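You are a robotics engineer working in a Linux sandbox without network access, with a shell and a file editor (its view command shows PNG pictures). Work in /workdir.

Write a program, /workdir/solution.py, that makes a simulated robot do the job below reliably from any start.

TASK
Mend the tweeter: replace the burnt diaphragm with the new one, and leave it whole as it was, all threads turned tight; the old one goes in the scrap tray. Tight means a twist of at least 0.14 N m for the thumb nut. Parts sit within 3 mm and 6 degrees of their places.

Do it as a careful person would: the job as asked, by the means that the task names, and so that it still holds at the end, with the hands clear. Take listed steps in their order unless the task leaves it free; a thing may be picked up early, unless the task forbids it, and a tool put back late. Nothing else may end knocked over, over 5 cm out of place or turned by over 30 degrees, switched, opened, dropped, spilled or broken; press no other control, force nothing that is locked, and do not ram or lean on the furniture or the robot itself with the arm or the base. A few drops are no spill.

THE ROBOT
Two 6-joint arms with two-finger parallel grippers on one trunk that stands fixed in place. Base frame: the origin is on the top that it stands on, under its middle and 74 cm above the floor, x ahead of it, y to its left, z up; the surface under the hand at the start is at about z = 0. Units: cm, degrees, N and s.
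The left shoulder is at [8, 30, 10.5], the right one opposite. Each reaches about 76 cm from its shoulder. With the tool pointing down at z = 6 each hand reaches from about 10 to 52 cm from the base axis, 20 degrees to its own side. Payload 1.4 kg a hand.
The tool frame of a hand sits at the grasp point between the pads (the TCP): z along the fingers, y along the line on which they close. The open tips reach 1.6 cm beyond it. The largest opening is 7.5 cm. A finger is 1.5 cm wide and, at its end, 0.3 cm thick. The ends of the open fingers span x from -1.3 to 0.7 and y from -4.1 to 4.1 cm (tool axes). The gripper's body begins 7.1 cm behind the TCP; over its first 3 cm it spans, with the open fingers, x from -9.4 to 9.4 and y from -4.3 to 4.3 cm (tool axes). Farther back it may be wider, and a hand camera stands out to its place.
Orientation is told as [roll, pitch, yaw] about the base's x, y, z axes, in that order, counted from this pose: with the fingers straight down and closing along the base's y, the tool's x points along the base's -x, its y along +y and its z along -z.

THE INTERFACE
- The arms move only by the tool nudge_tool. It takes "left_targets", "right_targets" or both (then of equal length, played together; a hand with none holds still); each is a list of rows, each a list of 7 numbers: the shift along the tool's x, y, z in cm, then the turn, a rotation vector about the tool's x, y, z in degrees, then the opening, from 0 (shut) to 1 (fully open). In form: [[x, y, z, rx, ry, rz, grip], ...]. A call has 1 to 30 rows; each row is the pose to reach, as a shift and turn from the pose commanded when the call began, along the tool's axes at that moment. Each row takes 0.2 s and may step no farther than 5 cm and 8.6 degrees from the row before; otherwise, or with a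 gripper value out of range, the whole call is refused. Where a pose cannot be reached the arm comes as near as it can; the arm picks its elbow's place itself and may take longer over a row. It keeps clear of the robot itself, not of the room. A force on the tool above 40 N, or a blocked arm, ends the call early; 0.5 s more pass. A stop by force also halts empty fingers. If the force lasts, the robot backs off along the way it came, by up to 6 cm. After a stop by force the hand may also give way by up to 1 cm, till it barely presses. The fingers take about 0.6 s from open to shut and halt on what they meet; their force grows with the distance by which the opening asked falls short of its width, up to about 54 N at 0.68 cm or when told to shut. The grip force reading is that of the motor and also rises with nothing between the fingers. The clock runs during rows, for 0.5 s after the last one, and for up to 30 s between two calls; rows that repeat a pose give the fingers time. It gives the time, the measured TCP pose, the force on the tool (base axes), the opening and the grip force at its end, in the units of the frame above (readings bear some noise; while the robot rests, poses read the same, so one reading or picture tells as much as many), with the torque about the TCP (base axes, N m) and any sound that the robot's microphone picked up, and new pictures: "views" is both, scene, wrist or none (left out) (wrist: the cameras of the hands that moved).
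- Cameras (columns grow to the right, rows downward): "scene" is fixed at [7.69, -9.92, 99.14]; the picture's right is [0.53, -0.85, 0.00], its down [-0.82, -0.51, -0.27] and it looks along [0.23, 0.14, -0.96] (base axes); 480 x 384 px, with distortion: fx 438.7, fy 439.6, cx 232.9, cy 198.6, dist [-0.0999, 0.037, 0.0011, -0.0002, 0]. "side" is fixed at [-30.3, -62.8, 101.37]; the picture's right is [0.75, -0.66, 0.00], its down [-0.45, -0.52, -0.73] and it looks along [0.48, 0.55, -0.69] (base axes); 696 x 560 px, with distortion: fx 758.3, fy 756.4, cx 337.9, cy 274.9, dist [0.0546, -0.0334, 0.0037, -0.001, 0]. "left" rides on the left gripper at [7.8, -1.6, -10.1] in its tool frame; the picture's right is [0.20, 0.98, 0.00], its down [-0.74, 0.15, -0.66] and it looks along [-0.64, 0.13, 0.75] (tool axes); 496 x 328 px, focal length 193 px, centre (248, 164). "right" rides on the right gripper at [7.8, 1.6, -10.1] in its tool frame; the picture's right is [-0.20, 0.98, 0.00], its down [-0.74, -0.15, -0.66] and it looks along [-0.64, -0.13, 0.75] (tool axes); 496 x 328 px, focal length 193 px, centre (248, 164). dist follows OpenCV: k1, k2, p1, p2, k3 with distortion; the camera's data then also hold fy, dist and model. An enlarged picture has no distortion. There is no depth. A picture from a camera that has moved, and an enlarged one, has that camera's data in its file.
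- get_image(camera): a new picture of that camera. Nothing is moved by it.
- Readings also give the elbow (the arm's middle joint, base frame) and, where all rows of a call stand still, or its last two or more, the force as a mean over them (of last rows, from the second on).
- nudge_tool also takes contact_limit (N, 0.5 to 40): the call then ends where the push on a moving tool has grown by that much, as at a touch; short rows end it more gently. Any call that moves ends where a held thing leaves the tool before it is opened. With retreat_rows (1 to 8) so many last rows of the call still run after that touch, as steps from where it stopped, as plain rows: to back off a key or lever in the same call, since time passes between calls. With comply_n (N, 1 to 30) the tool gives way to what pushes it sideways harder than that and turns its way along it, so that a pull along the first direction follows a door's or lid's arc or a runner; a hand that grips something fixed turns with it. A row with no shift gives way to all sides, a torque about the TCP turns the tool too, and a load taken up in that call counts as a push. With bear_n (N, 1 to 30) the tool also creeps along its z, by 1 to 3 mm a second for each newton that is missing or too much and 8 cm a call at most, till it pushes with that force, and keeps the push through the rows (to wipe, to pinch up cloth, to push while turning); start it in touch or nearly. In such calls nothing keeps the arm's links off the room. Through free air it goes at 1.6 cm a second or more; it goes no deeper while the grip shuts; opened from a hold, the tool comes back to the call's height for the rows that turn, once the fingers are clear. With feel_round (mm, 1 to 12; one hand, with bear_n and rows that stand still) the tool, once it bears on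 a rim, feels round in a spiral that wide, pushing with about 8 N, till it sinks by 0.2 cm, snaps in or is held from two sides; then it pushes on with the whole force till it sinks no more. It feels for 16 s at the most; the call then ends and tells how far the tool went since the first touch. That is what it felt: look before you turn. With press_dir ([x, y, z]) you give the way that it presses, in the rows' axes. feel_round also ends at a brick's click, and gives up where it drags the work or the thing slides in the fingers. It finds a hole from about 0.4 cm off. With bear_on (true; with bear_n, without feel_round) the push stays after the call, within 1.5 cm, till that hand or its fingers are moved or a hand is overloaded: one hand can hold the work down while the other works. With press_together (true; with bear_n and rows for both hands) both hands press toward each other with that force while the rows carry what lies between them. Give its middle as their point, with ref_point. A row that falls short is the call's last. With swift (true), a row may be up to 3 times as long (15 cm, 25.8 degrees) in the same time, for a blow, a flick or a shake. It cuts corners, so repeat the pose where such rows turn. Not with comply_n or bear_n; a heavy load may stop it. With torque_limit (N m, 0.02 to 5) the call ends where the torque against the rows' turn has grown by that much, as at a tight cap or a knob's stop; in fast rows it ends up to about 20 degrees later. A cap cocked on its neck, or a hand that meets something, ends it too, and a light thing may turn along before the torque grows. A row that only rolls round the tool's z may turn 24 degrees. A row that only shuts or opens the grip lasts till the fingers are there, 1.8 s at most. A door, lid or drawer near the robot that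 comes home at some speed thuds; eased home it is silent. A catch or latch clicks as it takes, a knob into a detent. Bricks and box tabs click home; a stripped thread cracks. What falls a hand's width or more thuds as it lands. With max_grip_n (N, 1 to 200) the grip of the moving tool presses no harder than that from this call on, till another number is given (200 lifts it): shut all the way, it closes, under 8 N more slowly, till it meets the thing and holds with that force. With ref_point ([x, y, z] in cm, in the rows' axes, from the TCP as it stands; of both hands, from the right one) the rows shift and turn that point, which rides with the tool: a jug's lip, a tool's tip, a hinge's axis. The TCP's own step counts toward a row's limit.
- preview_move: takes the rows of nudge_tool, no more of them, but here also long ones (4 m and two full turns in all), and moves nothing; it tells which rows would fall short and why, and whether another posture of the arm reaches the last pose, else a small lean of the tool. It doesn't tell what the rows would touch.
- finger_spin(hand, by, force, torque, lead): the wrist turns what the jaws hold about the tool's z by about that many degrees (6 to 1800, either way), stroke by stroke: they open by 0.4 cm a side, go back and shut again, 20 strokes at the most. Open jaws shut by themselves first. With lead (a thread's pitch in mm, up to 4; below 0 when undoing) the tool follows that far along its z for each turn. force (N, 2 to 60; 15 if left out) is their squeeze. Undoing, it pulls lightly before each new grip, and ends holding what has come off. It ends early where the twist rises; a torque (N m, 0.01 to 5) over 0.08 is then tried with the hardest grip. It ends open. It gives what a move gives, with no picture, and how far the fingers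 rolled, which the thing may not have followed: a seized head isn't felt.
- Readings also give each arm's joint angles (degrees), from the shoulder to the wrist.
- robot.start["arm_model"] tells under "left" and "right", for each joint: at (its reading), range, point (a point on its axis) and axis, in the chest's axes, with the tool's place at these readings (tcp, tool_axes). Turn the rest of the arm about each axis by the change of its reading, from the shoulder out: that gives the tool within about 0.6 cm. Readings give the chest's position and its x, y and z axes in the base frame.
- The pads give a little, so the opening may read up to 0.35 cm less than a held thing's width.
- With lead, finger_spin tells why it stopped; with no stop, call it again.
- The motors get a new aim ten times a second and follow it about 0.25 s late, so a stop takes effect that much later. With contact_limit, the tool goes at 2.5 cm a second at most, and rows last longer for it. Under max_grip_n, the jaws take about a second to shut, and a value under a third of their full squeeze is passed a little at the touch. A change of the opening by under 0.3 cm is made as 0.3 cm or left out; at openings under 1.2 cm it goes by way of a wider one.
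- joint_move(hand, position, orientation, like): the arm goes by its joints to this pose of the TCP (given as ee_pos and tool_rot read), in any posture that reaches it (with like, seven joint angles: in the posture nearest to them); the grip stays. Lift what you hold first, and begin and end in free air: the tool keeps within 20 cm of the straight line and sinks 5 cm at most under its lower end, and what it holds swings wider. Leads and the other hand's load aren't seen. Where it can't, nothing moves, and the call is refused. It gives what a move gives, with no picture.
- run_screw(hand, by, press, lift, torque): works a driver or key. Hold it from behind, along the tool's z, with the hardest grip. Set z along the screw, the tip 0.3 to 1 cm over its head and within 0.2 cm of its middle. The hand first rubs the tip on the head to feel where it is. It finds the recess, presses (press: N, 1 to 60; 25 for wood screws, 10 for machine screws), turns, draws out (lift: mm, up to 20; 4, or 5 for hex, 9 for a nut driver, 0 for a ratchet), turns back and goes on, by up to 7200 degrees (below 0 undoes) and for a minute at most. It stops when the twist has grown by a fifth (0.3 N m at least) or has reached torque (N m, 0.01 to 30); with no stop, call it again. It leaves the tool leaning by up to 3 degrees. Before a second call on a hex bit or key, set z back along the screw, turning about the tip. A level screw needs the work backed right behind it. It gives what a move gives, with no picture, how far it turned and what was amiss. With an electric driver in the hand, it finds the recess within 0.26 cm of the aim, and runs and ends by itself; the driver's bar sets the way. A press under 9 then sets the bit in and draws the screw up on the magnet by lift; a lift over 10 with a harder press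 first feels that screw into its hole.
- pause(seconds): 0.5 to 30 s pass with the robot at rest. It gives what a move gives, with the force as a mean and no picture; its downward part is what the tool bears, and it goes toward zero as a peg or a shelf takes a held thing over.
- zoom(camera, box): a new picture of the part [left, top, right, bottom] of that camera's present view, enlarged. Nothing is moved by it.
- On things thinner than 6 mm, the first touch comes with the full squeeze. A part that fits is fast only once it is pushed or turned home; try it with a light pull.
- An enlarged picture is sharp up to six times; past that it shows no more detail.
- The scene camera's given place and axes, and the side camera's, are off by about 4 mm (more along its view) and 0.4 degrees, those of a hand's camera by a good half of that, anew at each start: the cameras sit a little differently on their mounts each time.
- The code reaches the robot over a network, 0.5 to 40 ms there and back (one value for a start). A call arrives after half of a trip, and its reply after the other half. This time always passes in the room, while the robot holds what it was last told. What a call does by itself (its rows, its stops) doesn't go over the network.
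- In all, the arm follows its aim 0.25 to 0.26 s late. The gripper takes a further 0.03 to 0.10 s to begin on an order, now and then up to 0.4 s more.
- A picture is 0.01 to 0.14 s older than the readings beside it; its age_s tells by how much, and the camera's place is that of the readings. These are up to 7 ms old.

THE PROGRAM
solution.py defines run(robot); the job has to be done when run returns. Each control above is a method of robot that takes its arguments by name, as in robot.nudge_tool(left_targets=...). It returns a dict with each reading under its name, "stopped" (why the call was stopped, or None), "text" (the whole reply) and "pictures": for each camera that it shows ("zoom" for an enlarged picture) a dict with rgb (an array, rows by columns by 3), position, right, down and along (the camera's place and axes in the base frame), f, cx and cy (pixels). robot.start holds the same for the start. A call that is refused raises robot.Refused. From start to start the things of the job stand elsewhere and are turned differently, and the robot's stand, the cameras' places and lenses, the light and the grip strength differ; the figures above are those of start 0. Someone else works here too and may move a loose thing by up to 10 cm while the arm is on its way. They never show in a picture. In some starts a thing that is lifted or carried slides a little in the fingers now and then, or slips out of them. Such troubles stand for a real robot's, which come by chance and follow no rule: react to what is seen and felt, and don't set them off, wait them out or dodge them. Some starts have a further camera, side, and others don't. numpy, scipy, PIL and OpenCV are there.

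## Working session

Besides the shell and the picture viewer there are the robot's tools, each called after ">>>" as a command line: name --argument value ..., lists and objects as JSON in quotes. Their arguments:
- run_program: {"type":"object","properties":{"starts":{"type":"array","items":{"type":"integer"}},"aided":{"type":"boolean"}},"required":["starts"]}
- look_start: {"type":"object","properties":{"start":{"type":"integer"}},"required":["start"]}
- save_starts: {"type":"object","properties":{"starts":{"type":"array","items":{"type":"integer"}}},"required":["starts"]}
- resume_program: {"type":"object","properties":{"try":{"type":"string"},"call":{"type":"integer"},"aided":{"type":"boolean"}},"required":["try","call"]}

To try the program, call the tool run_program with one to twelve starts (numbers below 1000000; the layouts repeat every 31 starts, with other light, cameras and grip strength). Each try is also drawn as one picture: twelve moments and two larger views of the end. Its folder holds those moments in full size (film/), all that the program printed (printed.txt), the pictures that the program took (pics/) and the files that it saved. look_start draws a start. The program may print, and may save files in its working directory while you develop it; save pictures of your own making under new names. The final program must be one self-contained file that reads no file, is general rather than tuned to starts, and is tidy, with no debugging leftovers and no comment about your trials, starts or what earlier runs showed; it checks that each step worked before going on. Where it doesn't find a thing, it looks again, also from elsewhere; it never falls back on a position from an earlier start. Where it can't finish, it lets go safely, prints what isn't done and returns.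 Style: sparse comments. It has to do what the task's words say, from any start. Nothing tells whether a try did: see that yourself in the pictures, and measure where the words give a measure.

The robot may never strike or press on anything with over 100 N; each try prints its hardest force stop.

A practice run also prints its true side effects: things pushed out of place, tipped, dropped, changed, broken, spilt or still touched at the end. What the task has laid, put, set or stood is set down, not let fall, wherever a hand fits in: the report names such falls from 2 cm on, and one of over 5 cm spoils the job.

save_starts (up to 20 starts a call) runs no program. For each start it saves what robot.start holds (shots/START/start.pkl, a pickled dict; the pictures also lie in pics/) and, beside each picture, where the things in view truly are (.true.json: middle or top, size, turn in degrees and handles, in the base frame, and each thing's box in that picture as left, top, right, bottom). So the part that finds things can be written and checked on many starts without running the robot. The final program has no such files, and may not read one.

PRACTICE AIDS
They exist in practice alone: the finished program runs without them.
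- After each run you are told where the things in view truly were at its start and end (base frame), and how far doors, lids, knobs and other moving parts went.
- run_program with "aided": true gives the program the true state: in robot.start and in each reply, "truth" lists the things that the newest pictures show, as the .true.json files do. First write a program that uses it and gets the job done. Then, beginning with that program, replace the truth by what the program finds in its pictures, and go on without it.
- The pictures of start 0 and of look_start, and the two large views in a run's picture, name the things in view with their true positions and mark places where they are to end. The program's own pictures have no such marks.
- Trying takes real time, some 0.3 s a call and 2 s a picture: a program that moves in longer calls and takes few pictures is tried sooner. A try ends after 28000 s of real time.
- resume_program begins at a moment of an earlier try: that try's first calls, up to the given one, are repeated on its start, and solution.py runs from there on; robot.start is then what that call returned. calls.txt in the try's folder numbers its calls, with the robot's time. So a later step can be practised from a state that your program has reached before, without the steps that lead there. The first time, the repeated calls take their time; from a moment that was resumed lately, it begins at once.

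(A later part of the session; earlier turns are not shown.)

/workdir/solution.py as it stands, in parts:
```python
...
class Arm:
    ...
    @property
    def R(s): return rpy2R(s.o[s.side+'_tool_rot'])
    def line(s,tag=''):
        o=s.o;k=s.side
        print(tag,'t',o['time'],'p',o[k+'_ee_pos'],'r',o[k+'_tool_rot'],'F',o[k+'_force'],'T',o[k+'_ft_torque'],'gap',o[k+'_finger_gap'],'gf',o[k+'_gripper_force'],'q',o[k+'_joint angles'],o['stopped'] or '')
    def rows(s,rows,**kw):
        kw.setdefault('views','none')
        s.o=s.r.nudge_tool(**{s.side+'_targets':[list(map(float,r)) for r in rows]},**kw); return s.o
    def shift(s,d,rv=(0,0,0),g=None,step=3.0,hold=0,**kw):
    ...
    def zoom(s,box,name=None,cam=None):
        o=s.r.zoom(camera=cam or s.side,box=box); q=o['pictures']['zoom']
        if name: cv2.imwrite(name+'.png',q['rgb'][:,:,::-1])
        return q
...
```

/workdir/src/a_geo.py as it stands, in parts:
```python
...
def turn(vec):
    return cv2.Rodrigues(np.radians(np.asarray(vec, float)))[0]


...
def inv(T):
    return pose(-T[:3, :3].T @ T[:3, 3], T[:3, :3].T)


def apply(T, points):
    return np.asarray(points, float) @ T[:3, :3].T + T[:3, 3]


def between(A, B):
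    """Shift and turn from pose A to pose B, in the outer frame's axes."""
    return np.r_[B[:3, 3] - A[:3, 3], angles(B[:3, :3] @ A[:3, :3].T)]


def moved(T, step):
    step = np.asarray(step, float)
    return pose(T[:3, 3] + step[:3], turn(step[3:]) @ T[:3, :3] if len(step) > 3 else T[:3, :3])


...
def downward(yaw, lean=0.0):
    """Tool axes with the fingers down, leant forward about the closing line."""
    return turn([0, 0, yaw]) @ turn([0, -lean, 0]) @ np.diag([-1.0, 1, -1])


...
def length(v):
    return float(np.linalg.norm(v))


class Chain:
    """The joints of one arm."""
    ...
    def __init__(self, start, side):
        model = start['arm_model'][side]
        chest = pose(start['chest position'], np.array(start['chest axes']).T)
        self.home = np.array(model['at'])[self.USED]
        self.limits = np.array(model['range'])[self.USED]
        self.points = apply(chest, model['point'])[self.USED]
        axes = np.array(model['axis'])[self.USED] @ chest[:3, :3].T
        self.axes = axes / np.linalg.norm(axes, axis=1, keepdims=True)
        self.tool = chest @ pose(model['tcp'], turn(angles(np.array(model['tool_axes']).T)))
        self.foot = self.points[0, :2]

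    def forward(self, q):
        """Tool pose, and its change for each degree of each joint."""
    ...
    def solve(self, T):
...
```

```bash
cd /workdir; cat > src/b_vis.py <<'E'


# ---------------------------------------------------------------- shapes
# A shape is a list of upright cylinders: x, y, radius, bottom, top, material.

BLUE, BRASS, RED, PLATE, IRON, STEEL, COPPER, SOOT = range(8)
BOARD_Z, PLATE_Z, BOSS_Z, STUD_Z = 1.1, 6.7, 8.9, 10.0
STUDS = np.array([[4.6 * np.cos(a), 4.6 * np.sin(a), 0] for a in np.radians([0, 120, 240])])


def drum(radius, bottom, top, material, bevel=0.0, at=(0, 0, 0)):
    x, y, z = at
    rows = [[x, y, radius, z + bottom + bevel, z + top - bevel, material]]
    if bevel:
        rows.append([x, y, radius - bevel, z + bottom, z + top, material])
    return rows


def lifted(shape, at):
    x, y, z = at
    return (np.array(shape) + [x, y, 0, z, z, 0]).tolist()


NUT = drum(0.98, 0.45, 1.4, BRASS, 0.05) + drum(0.65, 0, 0.5, BRASS)
COVER = (drum(3.825, -0.1, 2.25, BLUE, 0.1) + drum(1.5, 2.2, 3.6, BLUE, 0.1)
         + [row for stud in STUDS for row in drum(0.925, -0.05, 2.2, BLUE, 0.05, stud)])
MAGNET = drum(5.575, 5.9, PLATE_Z, PLATE) + drum(5.9, 3.85, 6.0, IRON, 0.1)
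FINGER_EDGES = [((0.57, 0.67, -0.6), (0.57, 0.33, 1.3), 14), ((0.55, 0.25, 1.6), (0.46, 0.02, 1.6), 4),
                ((0.46, 0, 1.5), (-0.51, 0, 1.5), 8), ((-0.51, 0, 1.5), (-2.74, 0, -1), 10)]
FINGER_SLICES = [(1.6, -0.5, 0.57, 0.3), (-0.7, -2.5, 0.6, 0.7), (-5.6, -7.0, 1.3, 2.8)]
TIP = 1.6


# ---------------------------------------------------------------- vision

def tint(image, material):
    """How much each colour looks like that material's."""
    a, b = {BLUE: (2, 0), BRASS: (1, 2), RED: (0, 1)}[material]
    return (image[..., a] - image[..., b]) / (image[..., a] + image[..., b] + 20)


def sample(image, uv, mode=cv2.INTER_LINEAR):
    uv = uv.astype(np.float32)
    return cv2.remap(image, uv[..., 0], uv[..., 1], mode, borderMode=cv2.BORDER_REPLICATE)


def cast(shape, origin, rays):
    """Depth and material (-1 for none) of what each ray meets first."""
    ox, oy = origin[0] - shape[:, 0], origin[1] - shape[:, 1]
    a = (rays[:, :2] ** 2).sum(1, keepdims=True) + 1e-12
    b = rays[:, :1] * ox + rays[:, 1:2] * oy
    disc = b * b - a * (ox * ox + oy * oy - shape[:, 2] ** 2)
    root = np.sqrt(np.maximum(disc, 0))
    dz = np.where(np.abs(rays[:, 2:]) < 1e-9, 1e-9, rays[:, 2:])
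    low, high = (shape[:, 3] - origin[2]) / dz, (shape[:, 4] - origin[2]) / dz
    enter = np.maximum((-b - root) / a, np.minimum(low, high))
    leave = np.minimum((-b + root) / a, np.maximum(low, high))
    depth = np.where((disc > 0) & (enter < leave) & (enter > 0), enter, np.inf)
    first, depth = depth.argmin(1), depth.min(1)
    return depth, np.where(np.isfinite(depth), shape[first, 5], -1).astype(int)


class View:
    """One picture. Poses of shapes are given in the camera's frame."""

    def __init__(self, picture):
        self.rgb = picture['rgb']
        self.size = np.array(self.rgb.shape[1::-1])
        self.f = np.array([picture['f'], picture.get('fy', picture['f'])])
        self.centre = np.array([picture['cx'], picture['cy']]) - 0.5
        self.dist = picture.get('dist')
        axes = np.array([picture['right'], picture['down'], picture['along']], float).T
        u, _, vt = np.linalg.svd(axes)
        self.pose = pose(picture['position'], u @ vt)
        self.image = cv2.GaussianBlur(self.rgb.astype(np.float32), (0, 0), 0.9)
        self.hidden = np.zeros(self.rgb.shape[:2], np.uint8)

    def pixels(self, points):
        xy = points[..., :2] / np.maximum(points[..., 2:], 0.5)
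        if self.dist is not None:
            k1, k2, p1, p2, k3 = self.dist
            x, y = xy[..., 0], xy[..., 1]
            r2 = np.minimum(x * x + y * y, 2.0)
            gain = 1 + r2 * (k1 + r2 * (k2 + r2 * k3))
            xy = np.stack([x * gain + 2 * p1 * x * y + p2 * (r2 + 2 * x * x),
                           y * gain + 2 * p2 * x * y + p1 * (r2 + 2 * y * y)], -1)
        return xy * self.f + self.centre

    def rays(self, uv):
        return np.c_[(uv - self.centre) / self.f, np.ones(len(uv))]

    def shows(self, uv, border=3):
        inside = ((uv >= border) & (uv < self.size - 1 - border)).all(-1)
        col, row = np.moveaxis(np.clip(uv, 0, self.size - 1).astype(int), -1, 0)
        return inside & (self.hidden[row, col] == 0)

    def hide(self, points, grow):
        patch = np.zeros_like(self.hidden)
        hull = cv2.convexHull(np.int32(np.clip(self.pixels(points), -20000, 20000)))
        cv2.fillConvexPoly(patch, hull, 1)
        cv2.polylines(patch, [hull], True, 1, max(1, int(2 * grow * self.f[0] / 13)))
        self.hidden |= patch

    def hide_shape(self, shape, T, grow=0.15):
        a = np.linspace(0, 2 * np.pi, 25)
        for x, y, r, bottom, top, _ in shape:
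            ring = np.c_[x + r * np.cos(a), y + r * np.sin(a)]
            self.hide(apply(T, np.r_[np.c_[ring, 0 * a + bottom], np.c_[ring, 0 * a + top]]), grow)

    def outline(self, shape, T, spacing=5):
        """Points of the shape where the material changes as seen from here."""
        eye = inv(T)[:3, 3]
        points, tangents, materials = [], [], []
        for x, y, r, bottom, top, material in shape:
            far = length(eye - [x, y, top])
            density = self.f[0] / far / spacing
            a = np.linspace(0, 2 * np.pi, int(np.clip(2 * np.pi * r * density, 8, 200)), endpoint=False)
            for z in (bottom, top):
                points.append(np.c_[x + r * np.cos(a), y + r * np.sin(a), 0 * a + z])
                tangents.append(np.c_[-np.sin(a), np.cos(a), 0 * a])
            aside = np.hypot(eye[0] - x, eye[1] - y)
            n = int((top - bottom) * density * aside / far) if aside > 1.05 * r else 0
            for sign in (-1, 1) if n else ():
                a = np.arctan2(eye[1] - y, eye[0] - x) + sign * np.arccos(r / aside)
                z = bottom + (np.arange(n) + 0.5) / n * (top - bottom)
                points.append(np.c_[0 * z + x + r * np.cos(a), 0 * z + y + r * np.sin(a), z])
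                tangents.append(np.tile([0, 0, 1.0], (n, 1)))
            materials += [int(material)] * (sum(map(len, points)) - len(materials))
        P, along, own = np.vstack(points), np.vstack(tangents), np.array(materials)
        X = apply(T, P)
        keep = self.shows(self.pixels(X)) & (X[:, 2] > 1)
        P, along, own, X = P[keep], along[keep], own[keep], X[keep]
        uv = self.pixels(X)
        along = self.pixels(apply(T, P + 0.001 * along)) - uv
        N = along[:, ::-1] * [1, -1] / (np.linalg.norm(along, axis=1, keepdims=True) + 1e-12)
        (da, ma), (db, mb), (_, ma2), (_, mb2) = [
            cast(shape, eye, self.rays(uv + d * N) @ T[:3, :3]) for d in (0.1, -0.1, 2.5, -2.5)]
        flip = (ma == own) & (mb != own)
        N[flip] *= -1
        inner, outer = np.where(flip, ma, mb), np.where(flip, mb, ma)
        near, behind = np.where(flip, da, db), np.where(flip, db, da)
        keep = ((inner == own) & (outer != own) & (ma == ma2) & (mb == mb2)
                & (np.abs(near - X[:, 2]) < 0.8) & (behind > X[:, 2] - 0.05))
        return P[keep], uv[keep], N[keep], own[keep], outer[keep]

    def edges(self, uv, N, own, outer, reach):
        """Offset along each normal to the likeliest edge, and whether there is one."""
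        steps = np.arange(-reach - 3, reach + 4.0)
        line = uv[:, None] + steps[:, None] * N[:, None]
        across = (N[:, ::-1] * [1, -1])[:, None]
        profile = sum(sample(self.image, line + k * across) for k in (-1.5, 0, 1.5)) / 3
        a, b = (profile[:, :-6] + profile[:, 1:-5]) / 2, (profile[:, 5:-1] + profile[:, 6:]) / 2
        score = 0.2 * np.linalg.norm(np.log((a + 20) / (b + 20)), axis=2)
        for material in (RED, BRASS, BLUE):
            drop = tint(a, material) - tint(b, material)
            score = np.where((own == material)[:, None], drop, np.where((outer == material)[:, None], -drop, score))
        score = (np.minimum(score, 0.25) + 0.05 * score) * self.shows(line[:, 3:-3], 2)
        rows = np.arange(len(uv))
        best = (score * (1 - 0.3 * (steps[3:-3] / reach) ** 2)).argmax(1)
        change = a[rows, best] - b[rows, best]
        slope = np.maximum(((profile[:, :-1] - profile[:, 1:]) * change[:, None]).sum(2), 0)
        window = best[:, None] + np.arange(6)
        weight = slope[rows[:, None], window] ** 2 + 1e-9
        return (weight * (steps[window] + 0.5)).sum(1) / weight.sum(1), score[rows, best] > 0.05

    def fit(self, shape, T, spread, reaches, pivot=(0, 0, 0), prior=None):
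        """Pose at which the shape's outline lies on the picture's edges, and the share that does.

        spread: how far it may be from the prior, along and about the shape's axes.
        """
        shape = np.array(shape) - [pivot[0], pivot[1], 0, pivot[2], pivot[2], 0]
        prior = (T if prior is None else prior) @ pose(pivot)
        T = T @ pose(pivot)
        stiffness = 3 / np.asarray(spread, float) ** 2
        share = 0.0
        for reach in reaches:
            P, uv, N, own, outer = self.outline(shape, T)
            if len(P) < 12:
                return T @ inv(pose(pivot)), 0.0
            offset, found = self.edges(uv, N, own, outer, reach)
            coloured = (own <= RED) | ((outer >= 0) & (outer <= RED))
            trust = found * np.where(coloured, 1, 0.2 if reach > 5 else 0.6)
            goal = uv + offset[:, None] * N
            for k in range(4):
                X = apply(T, P)
                miss = ((goal - self.pixels(X)) * N).sum(1)
                g = (np.c_[N, -(N * X[:, :2]).sum(1) / X[:, 2]] * self.f[0] / X[:, 2:]) @ T[:3, :3]
                J = np.c_[g, np.radians(np.cross(P, g))]
                weight = trust / (max(0.7, reach / 3 * 0.8 ** k) ** 2 + miss ** 2)
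                back = between(np.eye(4), inv(T) @ prior)
                step = np.linalg.solve(J.T @ (weight[:, None] * J) + np.diag(stiffness),
                                       J.T @ (weight * miss) + stiffness * back)
                T = T @ pose(step[:3], turn(step[3:]))
            share = (found & (np.abs(miss) < 1.8)).mean()
            self.last=dict(uv=self.pixels(apply(T,P)),good=found & (np.abs(miss) < 1.8))  #DEV
        return T @ inv(pose(pivot)), share

    def colour_map(self, material):
        level, gain = {BLUE: (-0.025, 12), BRASS: (0.3, 10), RED: (0.28, 10)}[material]
        return np.clip((tint(self.image, material) - level) * gain, -1, 1) * (self.hidden == 0)

    def slide(self, shape, T, material, reach, pivot=(0, 0, 0), cell=4):
        """The pose shifted across the view to where the shape covers most of its colour."""
        depth = apply(T, pivot)[2]
        n = int(min(reach * self.f[0] / depth, 300) / cell)
        cols, rows = self.size // cell
        y, x = np.mgrid[-n:rows + n, -n:cols + n]
        rays = self.rays(np.c_[x.ravel(), y.ravel()] * cell + (cell - 1) / 2) @ T[:3, :3]
        stencil = cast(np.array(shape), inv(T)[:3, 3], rays)[1].reshape(x.shape) == material
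        colour = cv2.resize(np.float32(self.colour_map(material)), (cols, rows), interpolation=cv2.INTER_AREA)
        score = cv2.matchTemplate(np.float32(stencil), colour, cv2.TM_CCORR)
        row, col = np.unravel_index(score.argmax(), score.shape)
        return moved(T, np.array([n - col, n - row, 0]) * cell * depth / self.f[0])
E
cat > src/c_arm.py <<'E'


# ---------------------------------------------------------------- arms

MOUNTS = {'left': pose([7.83, -1.62, -10.07], turn([-34.345, -27.975, 74.704])),
          'right': pose([7.82, 1.62, -10.07], turn([-29.494, -36.257, 96.824]))}
OPEN = 7.5


class Rig:
    """The robot with its latest readings."""

    def __init__(self, robot):
        self.robot = robot
        self.state = robot.start
        self.lenses = {name: View(picture) for name, picture in robot.start['pictures'].items()}

    def call(self, name, **args):
        self.state = getattr(self.robot, name)(**args)
        dev_call(self, name, args)  #DEV
        return self.state

    def picture(self, camera):
        return View(self.robot.get_image(camera=camera)['pictures'][camera])

    def enlarge(self, camera, points):
        """An enlarged picture that holds these points of the camera's frame."""
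        lens = self.lenses[camera]
        uv = np.clip(lens.pixels(np.asarray(points, float)), 0, lens.size)
        size = lens.size * np.clip(((uv.max(0) - uv.min(0)) / lens.size).max(), 1 / 6, 0.98)
        corner = np.clip((uv.max(0) + uv.min(0) - size) / 2, 0, lens.size - size)
        box = [int(k) for k in (*corner, *(corner + size))]
        return View(self.robot.zoom(camera=camera, box=box)['pictures']['zoom'])


class Arm:
    """One arm. Its poses are true ones: the readings, corrected by what its camera has seen."""

    def __init__(self, rig, side):
        self.rig, self.side = rig, side
        self.chain = Chain(rig.robot.start, side)
        self.mount = MOUNTS[side]
        self.state, self.reading = None, None
        self.bias = (rig.lenses[side].pose @ inv(self.mount))[:3, 3] - self.value('ee_pos')
        self.opening = OPEN
        self.sightings = []
        self.error = np.zeros(9)
        self.rest = np.zeros(6)
        self.calibrated = False

    def value(self, name):
        return np.array(self.rig.state[f'{self.side}_{name}'], float)

    @property
    def gap(self):
        return float(self.value('finger_gap'))

    @property
    def joints(self):
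        return self.value('joint angles')[Chain.USED]

    @property
    def read(self):
        if self.state is not self.rig.state:
            roll, pitch, yaw = self.value('tool_rot')
            R = turn([0, 0, yaw]) @ turn([0, pitch, 0]) @ turn([roll, 0, 0]) @ downward(0)
            self.state, self.reading = self.rig.state, pose(self.value('ee_pos') + self.bias, R)
        return self.reading

    def modelled(self, q, error):
        """True minus read pose, from the joints' zero errors and a shift of the arm's foot."""
        miss = between(self.chain.forward(q)[0], self.chain.forward(q + error[:6])[0])
        return miss + np.r_[error[6:], 0, 0, 0]

    def offset(self, q):
        miss = self.modelled(q, self.error)
        if self.sightings:
            apart = (q - self.sightings[-1][0]) / [15, 15, 15, 20, 20, 70]
            miss = miss + self.rest * np.exp(-apart @ apart)
        return miss

    @property
    def pose(self):
        return moved(self.read, self.offset(self.joints))

    @property
    def eye(self):
        return self.pose @ self.mount

    def learn(self, true):
        """Take in a true pose that was seen at the present readings."""
        q, miss = self.joints, between(self.read, true)
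        self.sightings = [s for s in self.sightings if np.abs(s[0] - q).max() > 4] + [(q, miss)]
        weight = 1 / np.array([0.1, 0.1, 0.1, 0.35, 0.35, 0.3])
        for _ in range(2):
            rows = [np.diag(1 / np.array([1.5, 1.2, 1.2, 2.5, 2.5, 3, 0.6, 0.6, 0.4]))]
            sides = [-rows[0] @ self.error]
            for at, seen in self.sightings:
                J = self.chain.forward(at + self.error[:6])[1]
                rows.append(weight[:, None] * np.c_[J, np.eye(6)[:, :3]])
                sides.append(weight * (seen - self.modelled(at, self.error)))
            self.error = self.error + np.linalg.lstsq(np.vstack(rows), np.concatenate(sides), rcond=None)[0]
        self.rest = miss - self.modelled(q, self.error)

    def joints_for(self, T):
        q = self.chain.solve(moved(T, -self.error[6:]))
        return None if q is None else q - self.error[:6]

    def slack(self, T):
        return self.chain.slack(self.joints_for(T))

    def play(self, steps, **options):
        """Rows of shift and turn in the base's axes, from where the hand is."""
        R = self.read[:3, :3]
        rows = [[*map(float, np.r_[step[:3] @ R, step[3:] @ R]), self.opening / OPEN] for step in steps]
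        return self.rig.call('nudge_tool', views='none', **{f'{self.side}_targets': rows}, **options)

    def shift(self, step, pace=2.5, wait=0, **options):
        step = np.r_[step, np.zeros(6 - len(step))]
        rows = int(max(length(step[:3]) / pace, length(step[3:]) / 8)) + 1
        parts = (rows + wait - 1) // 30 + 1
        for _ in range(parts):
            n = -(-rows // parts)
            self.play([step / parts * min(k / n, 1) for k in range(1, n + 1 + wait)][:30], **options)
            if self.rig.state['stopped']:
                break
        return self.rig.state['stopped']

    def settle(self, goal, within=0.06, turned=0.4, tries=6, pace=2.5):
        """Straight to a pose, corrected until the hand rests there."""
        for _ in range(tries):
            miss = between(self.pose, goal)
            if length(miss[:3]) < within and length(miss[3:]) < turned:
                return True
            if self.shift(miss, pace):
                return False
        return length(between(self.pose, goal)[:3]) < 3 * within

    def fingers(self, opening, **options):
        self.opening = float(np.clip(opening, 0, OPEN))
        self.play([np.zeros(6)] * 2, **options)
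        return self.gap

    def look(self, points=None, grow=0.12):
        """A picture of these points, the fingers marked as hiding what lies behind them."""
        view = (self.rig.picture(self.side) if points is None
                else self.rig.enlarge(self.side, apply(inv(self.eye), points)))
        self.state, self.reading = self.rig.state, view.pose @ inv(MOUNTS[self.side])
        for sign in (-1, 1):
            slices = [[(x, sign * (self.gap / 2 + y), z) for x in (far, near) for y in (0, thick)]
                      for z, far, near, thick in FINGER_SLICES]
            for a, b in zip(slices, slices[1:]):
                view.hide(apply(inv(self.mount), a + b), grow)
        view.pose = self.eye
        return view

    def find_fingertips(self):
        """Correct the camera's place on the hand by the outlines of the open fingers."""
        to_camera = inv(MOUNTS[self.side])
        points = np.vstack([np.linspace(a, b, n + 2)[1:-1] for a, b, n in FINGER_EDGES]) + [0, self.gap / 2, 0]
        along = np.vstack([np.tile(np.subtract(b, a), (n, 1)) for a, b, n in FINGER_EDGES])
        fingers, shifts = [], []
        for sign in (-1, 1):
            X = apply(to_camera, points * [1, sign, 1])
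            view = self.rig.enlarge(self.side, np.r_[X + 0.6, X - 0.6])
            uv = view.pixels(X)
            N = view.pixels(X + 0.001 * (along * [1, sign, 1]) @ to_camera[:3, :3].T) - uv
            N = sign * N[:, ::-1] * [-1, 1] / np.linalg.norm(N, axis=1, keepdims=True)
            bright = np.log(view.image.max(2) + 10)
            slope = np.dstack([cv2.Sobel(bright, cv2.CV_32F, 1, 0), cv2.Sobel(bright, cv2.CV_32F, 0, 1)]) / 8
            grid = np.mgrid[-70:71:2, -70:71:2].reshape(2, -1).T
            rise = (sample(cv2.GaussianBlur(slope, (0, 0), 2), uv[:, None] + grid) * N[:, None]).sum(2)
            score = np.clip(rise, -0.03, 0.03).sum(0)
            shifts.append((score.max(), grid[score.argmax()] * X[:, 2].mean() / view.f[0]))
            fingers.append((view, X, N, slope))
        shift = np.r_[max(shifts, key=lambda s: s[0])[1], 0]
        for reach in (20, 14, 9, 5, 3, 3):
            steps = np.arange(-reach, reach + 0.1, 0.25)
            rows, misses, found = [], [], []
            for view, X, N, slope in fingers:
                X = X + shift
                rise = (sample(slope, view.pixels(X)[:, None] + steps[:, None] * N[:, None]) * N[:, None]).sum(2)
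                rows.append(np.c_[N, -(N * X[:, :2]).sum(1) / X[:, 2]] * view.f[0] / X[:, 2:])
                misses.append(steps[rise.argmax(1)])
                found.append(rise.max(1) > 0.015)
            J, miss, found = np.vstack(rows), np.concatenate(misses), np.concatenate(found)
            step = np.zeros(3)
            for _ in range(5):
                weight = found / (max(0.7, reach / 4) ** 2 + (miss - J @ step) ** 2)
                step = np.linalg.solve(J.T @ (weight[:, None] * J) + np.eye(3), J.T @ (weight * miss))
            shift += step
        share = (found & (np.abs(miss) < 1.5)).reshape(2, -1).mean(1).min()
        log('tips', self.side, shift, share)  #DEV
        if share > 0.6 and length(shift) < 1.3:
            self.mount = inv(moved(to_camera, shift))
            self.calibrated = True
        return self.calibrated
E
cat > src/dev.py <<'E'
import pickle, time, os
np.set_printoptions(precision=2, suppress=True, linewidth=220)
_LOG=[None]; _N=[0]; _T=[0.0]; _C=[0]
def log(*a):
    if _LOG[0] is None: _LOG[0]=open('log.txt','a')
    print('[%d %.0fs]'%(_C[0],_T[0]),*[('%.2f'%x if isinstance(x,(float,np.floating)) else x) for x in a],file=_LOG[0],flush=True)
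def dev_call(rig,name,args):
    o=rig.state; _T[0]=o['time']
    sd=args.get('hand') or ('left' if 'left_targets' in args else 'right')
    known=('time','left_ee','left_tool','left_force','left_ft','left_finger','left_grip','left_joint a','left_elbow','right_ee','right_tool','right_force','right_ft','right_finger','right_grip','right_joint a','right_elbow','chest','left joints allow','right joints allow')
    extra=[l for l in o['text'].split('\n') if not l.startswith(known)]
    a={k:v for k,v in args.items() if k not in ('views','hand') and 'targets' not in k}
    r=args.get(sd+'_targets')
    log('    .',name[:6],sd[0],'' if r is None else '%d>%s'%(len(r),np.array(r[-1])),a or '','p',np.array(o[sd+'_ee_pos']),np.array(o[sd+'_tool_rot']),'F',o[sd+'_force'],'Tz',o[sd+'_ft_torque'][2],'gap',o[sd+'_finger_gap'],o[sd+'_gripper_force'],'q',o[sd+'_joint angles'][4],o[sd+'_joint angles'][6],o['stopped'] or '',' | '.join(extra))
def snap(view,name,*data):
    im=view.rgb[:,:,::-1].copy(); im[(cv2.morphologyEx(view.hidden,cv2.MORPH_GRADIENT,np.ones((2,2)))>0)]=(255,0,255)
    L=getattr(view,'last',None)
    if L:
        for p,g in zip(L['uv'],L['good']): cv2.circle(im,tuple(int(x) for x in np.clip(p,-1e4,1e4)*16),14,(0,255,0) if g else (0,0,255),-1,cv2.LINE_AA,4)
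    _N[0]+=1; fn='s%03d_%s'%(_N[0],name); cv2.imwrite(fn+'.jpg',im)
    if data:
        d=dict(view.__dict__); d.pop('image'); pickle.dump((d,data),open(fn+'.pkl','wb'))
    return fn
class Counted:
    def __init__(s,r): s._r=r; s.start=r.start; s.Refused=r.Refused
    def __getattr__(s,n):
        f=getattr(s._r,n)
        def g(**k):
            _C[0]+=1; return f(**k)
        return g
def truth(rig,*names,cams=('scene','side')):
    out=[]
    for c in cams:
        if c not in rig.lenses: continue
        for t in rig.robot.get_image(camera=c).get('truth',[]):
            if 'centre' in t and any(n in t['name'] for n in names):
                x=(t['name'],t['centre'],t['yaw'],t['tilt'])
                if x not in out: out.append(x)
    log('TRUTH',out); return out
def side_shot(rig,p,r,name):
    for c in ('scene','side'):
        if c in rig.lenses:
            X=apply(inv(rig.lenses[c].pose),p); snap(rig.enlarge(c,[X-[r,r,0],X+[r,r,0]]),name+c)
E
cat > exp/e1.py <<'E'
def cube(c,r,h=None): 
    h=r if h is None else h
    return np.array(c)+[[r*np.cos(a),r*np.sin(a),z] for a in np.arange(8)*.785 for z in (-h,h)]
def sight(arm,W,shape,first=False):
    v=arm.look(apply(W,cube([0,0,8],7.5 if first else 6.3,2)))
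    T=inv(v.pose)@W; T0=T
    if first: T=v.slide(shape,T,BLUE,3,(0,0,8))
    T,q=v.fit(shape,T,[2,2,2,6,6,6],(30,24,20,16,12,9,7,4,3) if first else (10,7,4,3),(0,0,8))
    true=W@inv(T)@inv(arm.mount); log('sight',q,between(arm.pose,true),snap(v,'tw',T))
    if q>.5: arm.learn(true)
def prep(robot):
    robot=Counted(robot); rig=Rig(robot)
    c=[t for t in robot.start['truth'] if t['name']=='tweeter magnet'][0]['centre']; W=pose([c[0],c[1],0])
    arm=Arm(rig,'left' if c[1]>0 else 'right'); arm.find_fingertips()
    return rig,arm,W
def bearing(arm,p): d=np.array(p[:2])-arm.chain.foot; return np.degrees(np.arctan2(d[1],d[0]))
def run(robot):
    rig,arm,W=prep(robot)
    shape=MAGNET+lifted(COVER,(0,0,PLATE_Z))+[r for s in STUDS for r in lifted(NUT,s+[0,0,BOSS_Z])]
    b=bearing(arm,W[:3,3])
    arm.settle(pose([38,arm.pose[1,3]*.8,17],downward(b/3,12)),.5,2)
    arm.settle(pose(W[:3,3]+[0,0,16],downward(b,15)),.2,1); sight(arm,W,shape,True)
    s=apply(W,STUDS[1 if arm.side=='left' else 2]); b=bearing(arm,s)
    arm.fingers(3.2)
    G=pose(s+[0,0,13],downward(b+40)); arm.settle(G); sight(arm,W,shape); arm.settle(G); sight(arm,W,shape)
    G=pose(s+[0,0,10.9],downward(b+40)); arm.settle(G,pace=1); sight(arm,W,shape); arm.settle(G)
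    log('at',between(G,arm.pose)); side_shot(rig,s+[0,0,10],3,'at')
    truth(rig,'nut')
    for i in range(8):
        rig.call('finger_spin',hand=arm.side,by=-180,force=30,lead=-1.0)
        log('at',between(G,arm.pose)); truth(rig,'nut')
        snap(arm.look(cube(s+[0,0,10],2)),'spin')
        if i==0: log(rig.state['text'])
        if arm.gap<2.0: break
    side_shot(rig,s+[0,0,10],3,'end')
E
cat src/a_geo.py src/dev.py src/b_vis.py src/c_arm.py exp/e1.py > solution.py
```

```text
(no output)
```

>>> run_program --starts '[0]' --aided true

```text
start 0: the program ran to its end; ended at 266 s after 48 calls; force stops 0; side effects: horn nut2 is still touched; picture: runs/009_start0/film.png
truly, at the start (base frame, cm): new diaphragm middle [25.0, 18.8, 2.1], turned -33.0 degrees; back cover middle [32.0, 2.5, 8.5], turned -90.0 degrees; thumb nut middle [28.9, -1.5, 9.6], turned -90.0 degrees; thumb nut middle [35.8, 2.5, 9.6], turned -90.0 degrees; thumb nut middle [28.9, 6.5, 9.6], turned -90.0 degrees; scrap tray top [35.2, -19.0, 1.5], turned -93.0 degrees; scrap tray middle [35.2, -19.0, 2.4], turned -93.0 degrees; tweeter magnet middle [31.2, 2.5, 5.6], turned -90.0 degrees; tweeter leaflet middle [57.8, 5.0, 13.3], turned -90.0 degrees; brown job board middle [30.7, 2.5, 1.0], turned -90.0 degrees
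truly, at the end (base frame, cm): new diaphragm middle [25.0, 18.8, 2.1], turned -33.0 degrees; back cover middle [32.0, 2.5, 8.5], turned -90.0 degrees; thumb nut middle [28.9, -1.5, 9.6], turned -90.0 degrees; thumb nut middle [35.8, 2.5, 9.6], turned -90.0 degrees; thumb nut middle [28.9, 6.5, 9.7], turned -73.0 degrees; scrap tray top [35.2, -19.0, 1.5], turned -93.0 degrees; tweeter magnet middle [31.2, 2.5, 5.6], turned -90.0 degrees; brown job board middle [30.7, 2.5, 1.0], turned -90.0 degrees; scrap tray middle [35.2, -19.0, 2.4], turned -93.0 degrees; tweeter leaflet middle [57.8, 5.0, 13.3], turned -90.0 degrees
```

```bash
cd /workdir/runs/009_start0; cut -c1-420 log.txt | grep -v '^left\|^right\|^chest'; ls *.jpg
```

```text
[2 0s] tips left [ 0.12 -0.1  -0.1 ] 0.92
[3 2s]     . nudge_ l 4>[  1.75  -5.97  -4.24   1.48 -11.8   15.9    1.  ]  p [38.04 23.81 17.05] [  0.  -12.1 -15.7] F [3.1, 0.0, 0.9] Tz 0.00 gap 7.50 0.00 q 75.80 -4.60  
[4 4s]     . nudge_ l 9>[  0.9  -22.37   0.87   7.45  -2.83  30.93   1.  ]  p [30.99  2.37 15.7 ] [ -0.1 -14.8 -47.6] F [1.3, 0.6, -0.6] Tz -0.02 gap 7.50 0.10 q 71.90 0.30  
[5 5s]     . nudge_ l 1>[-0.23  0.3  -0.26 -0.12 -0.2  -0.09  1.  ]  p [31.43  2.62 16.04] [  0.  -15.  -47.5] F [-2.7, 1.5, -0.5] Tz -0.01 gap 7.50 0.10 q 72.60 -0.30  
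[6 5s] sight 0.94 [ 0.12  0.01 -0.17  1.71 -0.56 -2.01] s001_tw
[7 6s]     . nudge_ l 2>[0.   0.   0.   0.   0.   0.   0.43]  p [31.4   2.61 16.05] [  0.  -15.  -47.5] F [-0.2, 0.4, 0.6] Tz -0.02 gap 3.17 0.20 q 72.60 -0.30  left_mean force: [0.28, -0.22, 0.24] | right_mean force: [-0.2, -0.18, -0.1]
[8 8s]     . nudge_ l 6>[  5.1    0.74   1.6   -5.14  13.04 -43.88   0.43]  p [29.24  6.39 13.39] [-0.9 -1.1 -3.6] F [-3.4, 2.8, -1.6] Tz -0.06 gap 3.17 0.10 q 79.60 37.20  
[9 9s]     . nudge_ l 1>[ 0.23 -0.06  0.22  0.5   1.12 -0.2   0.43]  p [28.99  6.34 13.11] [-1.4 -0.1 -3.4] F [-2.0, 1.0, -0.9] Tz 0.00 gap 3.17 0.00 q 79.30 37.30  
[10 10s]     . nudge_ l 1>[-0.02  0.   -0.06  0.01  0.11  0.03  0.43]  p [29.02  6.36 13.11] [-1.6  0.1 -3.2] F [-1.3, 0.4, -1.6] Tz -0.02 gap 3.17 0.10 q 79.30 37.20  
[11 10s]     . nudge_ l 1>[ 0.   -0.02 -0.07 -0.19 -0.08  0.24  0.43]  p [29.02  6.35 13.27] [-1.6  0.  -3.3] F [-1.1, 0.9, -0.9] Tz 0.01 gap 3.17 0.10 q 79.60 37.20  
[12 11s]     . nudge_ l 1>[ 0.01 -0.    0.09 -0.19  0.02  0.14  0.43]  p [29.03  6.28 13.21] [-1.4  0.2 -3.7] F [-0.2, -1.3, 0.7] Tz -0.02 gap 3.17 0.00 q 80.00 37.00  
[13 12s]     . nudge_ l 1>[ 0.02  0.06  0.03  0.01 -0.2  -0.26  0.43]  p [28.95  6.38 13.22] [-1.1  0.1 -3.7] F [1.6, -0.8, 0.3] Tz -0.03 gap 3.17 0.00 q 79.90 37.00  
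[14 12s] sight 0.91 [ 0.15  0.06  0.05 -0.28  0.01  0.57] s002_tw
[15 13s]     . nudge_ l 1>[ 0.11 -0.08  0.05  0.1  -0.06  0.3   0.43]  p [28.82  6.33 13.07] [-1.1  0.1 -3.8] F [1.9, -1.6, 0.9] Tz -0.02 gap 3.17 0.00 q 79.60 37.20  
[16 13s]     . nudge_ l 1>[-0.05 -0.04 -0.05  0.03 -0.08  0.2   0.43]  p [28.9   6.29 13.13] [-1.4 -0.1 -3.7] F [2.8, -3.1, 1.1] Tz 0.02 gap 3.17 0.00 q 79.30 37.10  
[17 14s]     . nudge_ l 1>[ 0.03 -0.01  0.   -0.27  0.13  0.3   0.43]  p [28.85  6.25 13.17] [-1.3 -0.1 -4. ] F [1.4, -1.0, 1.3] Tz 0.04 gap 3.17 0.00 q 79.50 37.00  
[18 14s] sight 0.93 [-0.   -0.02  0.01  0.09 -0.03  0.01] s003_tw
[19 16s]     . nudge_ l 3>[ 0.01  0.1   2.13 -0.08  0.11  0.01  0.43]  p [28.8   6.16 11.14] [-1.   0.3 -4.2] F [-2.7, 2.7, -2.7] Tz 0.00 gap 3.17 0.10 q 75.40 37.00  
[20 16s]     . nudge_ l 1>[-0.07  0.15  0.12  0.24 -0.27 -0.21  0.43]  p [28.74  6.39 10.97] [-1.1 -0.2 -4.1] F [1.5, -2.0, -0.2] Tz 0.00 gap 3.17 0.00 q 74.30 37.00  
[21 17s]     . nudge_ l 1>[-0.15 -0.08 -0.05  0.14  0.23 -0.14  0.43]  p [28.99  6.29 11.08] [-1.2 -0.2 -4. ] F [-2.3, 1.0, -0.3] Tz 0.05 gap 3.17 0.00 q 74.70 36.90  
[22 18s]     . nudge_ l 1>[ 0.11  0.01  0.06  0.03  0.23 -0.03  0.43]  p [28.94  6.35 11.  ] [-1.4  0.1 -3.9] F [0.8, -0.1, 0.4] Tz 0.00 gap 3.17 0.10 q 74.60 36.80  
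[23 18s]     . nudge_ l 1>[ 0.05 -0.05 -0.02 -0.16 -0.07  0.08  0.43]  p [28.89  6.33 10.98] [-1.4  0.1 -3.9] F [0.2, -2.4, 0.3] Tz 0.01 gap 3.17 0.00 q 74.60 36.80  
[24 18s] sight 0.96 [-0.03  0.01 -0.02 -0.18 -0.26 -0.25] s004_tw
[25 19s]     . nudge_ l 1>[-0.03 -0.05 -0.08 -0.26  0.13 -0.2   0.43]  p [28.93  6.24 10.99] [-1.1  0.4 -4. ] F [-1.6, 1.5, -0.5] Tz -0.02 gap 3.17 0.00 q 75.20 36.80  
[26 20s]     . nudge_ l 1>[ 0.02  0.05 -0.05 -0.02 -0.11 -0.28  0.43]  p [28.92  6.3  11.03] [-1.1  0.4 -3.7] F [0.9, -0.7, 0.0] Tz 0.01 gap 3.17 0.10 q 75.20 37.10  
[26 20s] at [ 0.01  0.01 -0.01 -0.02  0.1   0.02]
[30 20s] TRUTH [('thumb nut', [28.9, -1.5, 9.6], -90.0, 0), ('thumb nut', [35.8, 2.5, 9.6], -90.0, 0), ('thumb nut', [28.9, 6.5, 9.6], -90.0, 0)]
[31 84s]     . finger l  {'by': -180, 'force': 30, 'lead': -1.0} p [28.26  7.01 11.57] [ 1.3  0.2 40.9] F [-1.5, 1.7, 2.2] Tz 0.00 gap 7.48 0.00 q 76.10 79.10  left_mean force: [-1.0, 1.57, 1.78] | right_mean force: [-0.37, -0.02, 0.15] | fingers rolled: -163.0 | strokes: 3
[31 84s] at [-0.74  0.7   0.51  2.21 -0.06 44.59]
[33 84s] TRUTH [('thumb nut', [28.9, -1.5, 9.6], -90.0, 0), ('thumb nut', [35.8, 2.5, 9.6], -90.0, 0), ('thumb nut', [28.9, 6.5, 9.6], 71.0, 0)]
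[34 84s] time: 83.8
fingers rolled: -163.0
strokes: 3
[35 147s]     . finger l  {'by': -180, 'force': 30, 'lead': -1.0} p [28.84  6.28 11.9 ] [-1.  -0.7 75.4] F [1.2, -1.2, 1.5] Tz 0.02 gap 7.48 0.10 q 74.00 115.00  left_mean force: [1.52, -1.29, 0.53] | right_mean force: [0.03, -0.1, -0.12] | fingers rolled: -98.0 | strokes: 3
[35 147s] at [-0.2  -0.11  0.82  0.43 -2.24 79.1 ]
[37 147s] TRUTH [('thumb nut', [28.9, -1.5, 9.6], -90.0, 0), ('thumb nut', [35.8, 2.5, 9.6], -90.0, 0), ('thumb nut', [28.9, 6.5, 9.7], 168.0, 0)]
[39 223s]     . finger l  {'by': -180, 'force': 30, 'lead': -1.0} p [28.37  6.79 11.61] [ 1.1 -1.3 54.1] F [-0.4, 0.8, 1.9] Tz 0.00 gap 7.46 0.00 q 75.80 93.00  left_mean force: [-1.12, 0.75, 1.45] | right_mean force: [-0.07, -0.1, 0.18] | fingers rolled: -118.0 | strokes: 3
[39 223s] at [-0.65  0.45  0.54  2.58 -1.55 57.8 ]
[41 223s] TRUTH [('thumb nut', [28.9, -1.5, 9.6], -90.0, 0), ('thumb nut', [35.8, 2.5, 9.6], -90.0, 0), ('thumb nut', [28.9, 6.5, 9.7], -72.0, 0)]
[43 265s]     . finger l  {'by': -180, 'force': 30, 'lead': -1.0} p [29.34  7.06 11.59] [ 0.3 -3.2 68.4] F [0.5, -0.2, 1.0] Tz 0.00 gap 1.76 25.70 q 75.90 107.10 the arm has no room for the strokes fingers rolled: -3.0 | strokes: 3 | stopped: the arm has no room for the strokes
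[43 265s] at [ 0.31  0.69  0.52  2.99 -3.66 72.06]
[45 265s] TRUTH [('thumb nut', [28.9, -1.5, 9.6], -90.0, 0), ('thumb nut', [35.8, 2.5, 9.6], -90.0, 0), ('thumb nut', [28.9, 6.5, 9.7], -73.0, 0)]
s001_tw.jpg
s002_tw.jpg
s003_tw.jpg
s004_tw.jpg
s005_atscene.jpg
s006_atside.jpg
s007_spin.jpg
s008_spin.jpg
s009_spin.jpg
s010_spin.jpg
s011_endscene.jpg
s012_endside.jpg
```

```bash
cd /workdir && ls && ls src exp runs && wc -l src/*.py exp/*.py
```

```text
exp
mont.py
pics
runs
shots
show.py
solution.py
src
start0
t.py
v
exp:
base.py
e1.py
kin.py
vis0.py

runs:
003_start0
004_start0
005_start0
006_start0
007_start16
008_start0
008_start13
008_start15
008_start16
008_start2
008_start20
008_start27
008_start4
008_start6
008_start7
009_start0

src:
a_geo.py
b_vis.py
c_arm.py
dev.py
  122 src/a_geo.py
  213 src/b_vis.py
  197 src/c_arm.py
   43 src/dev.py
   39 exp/base.py
   35 exp/e1.py
   21 exp/kin.py
  114 exp/vis0.py
  784 total
```

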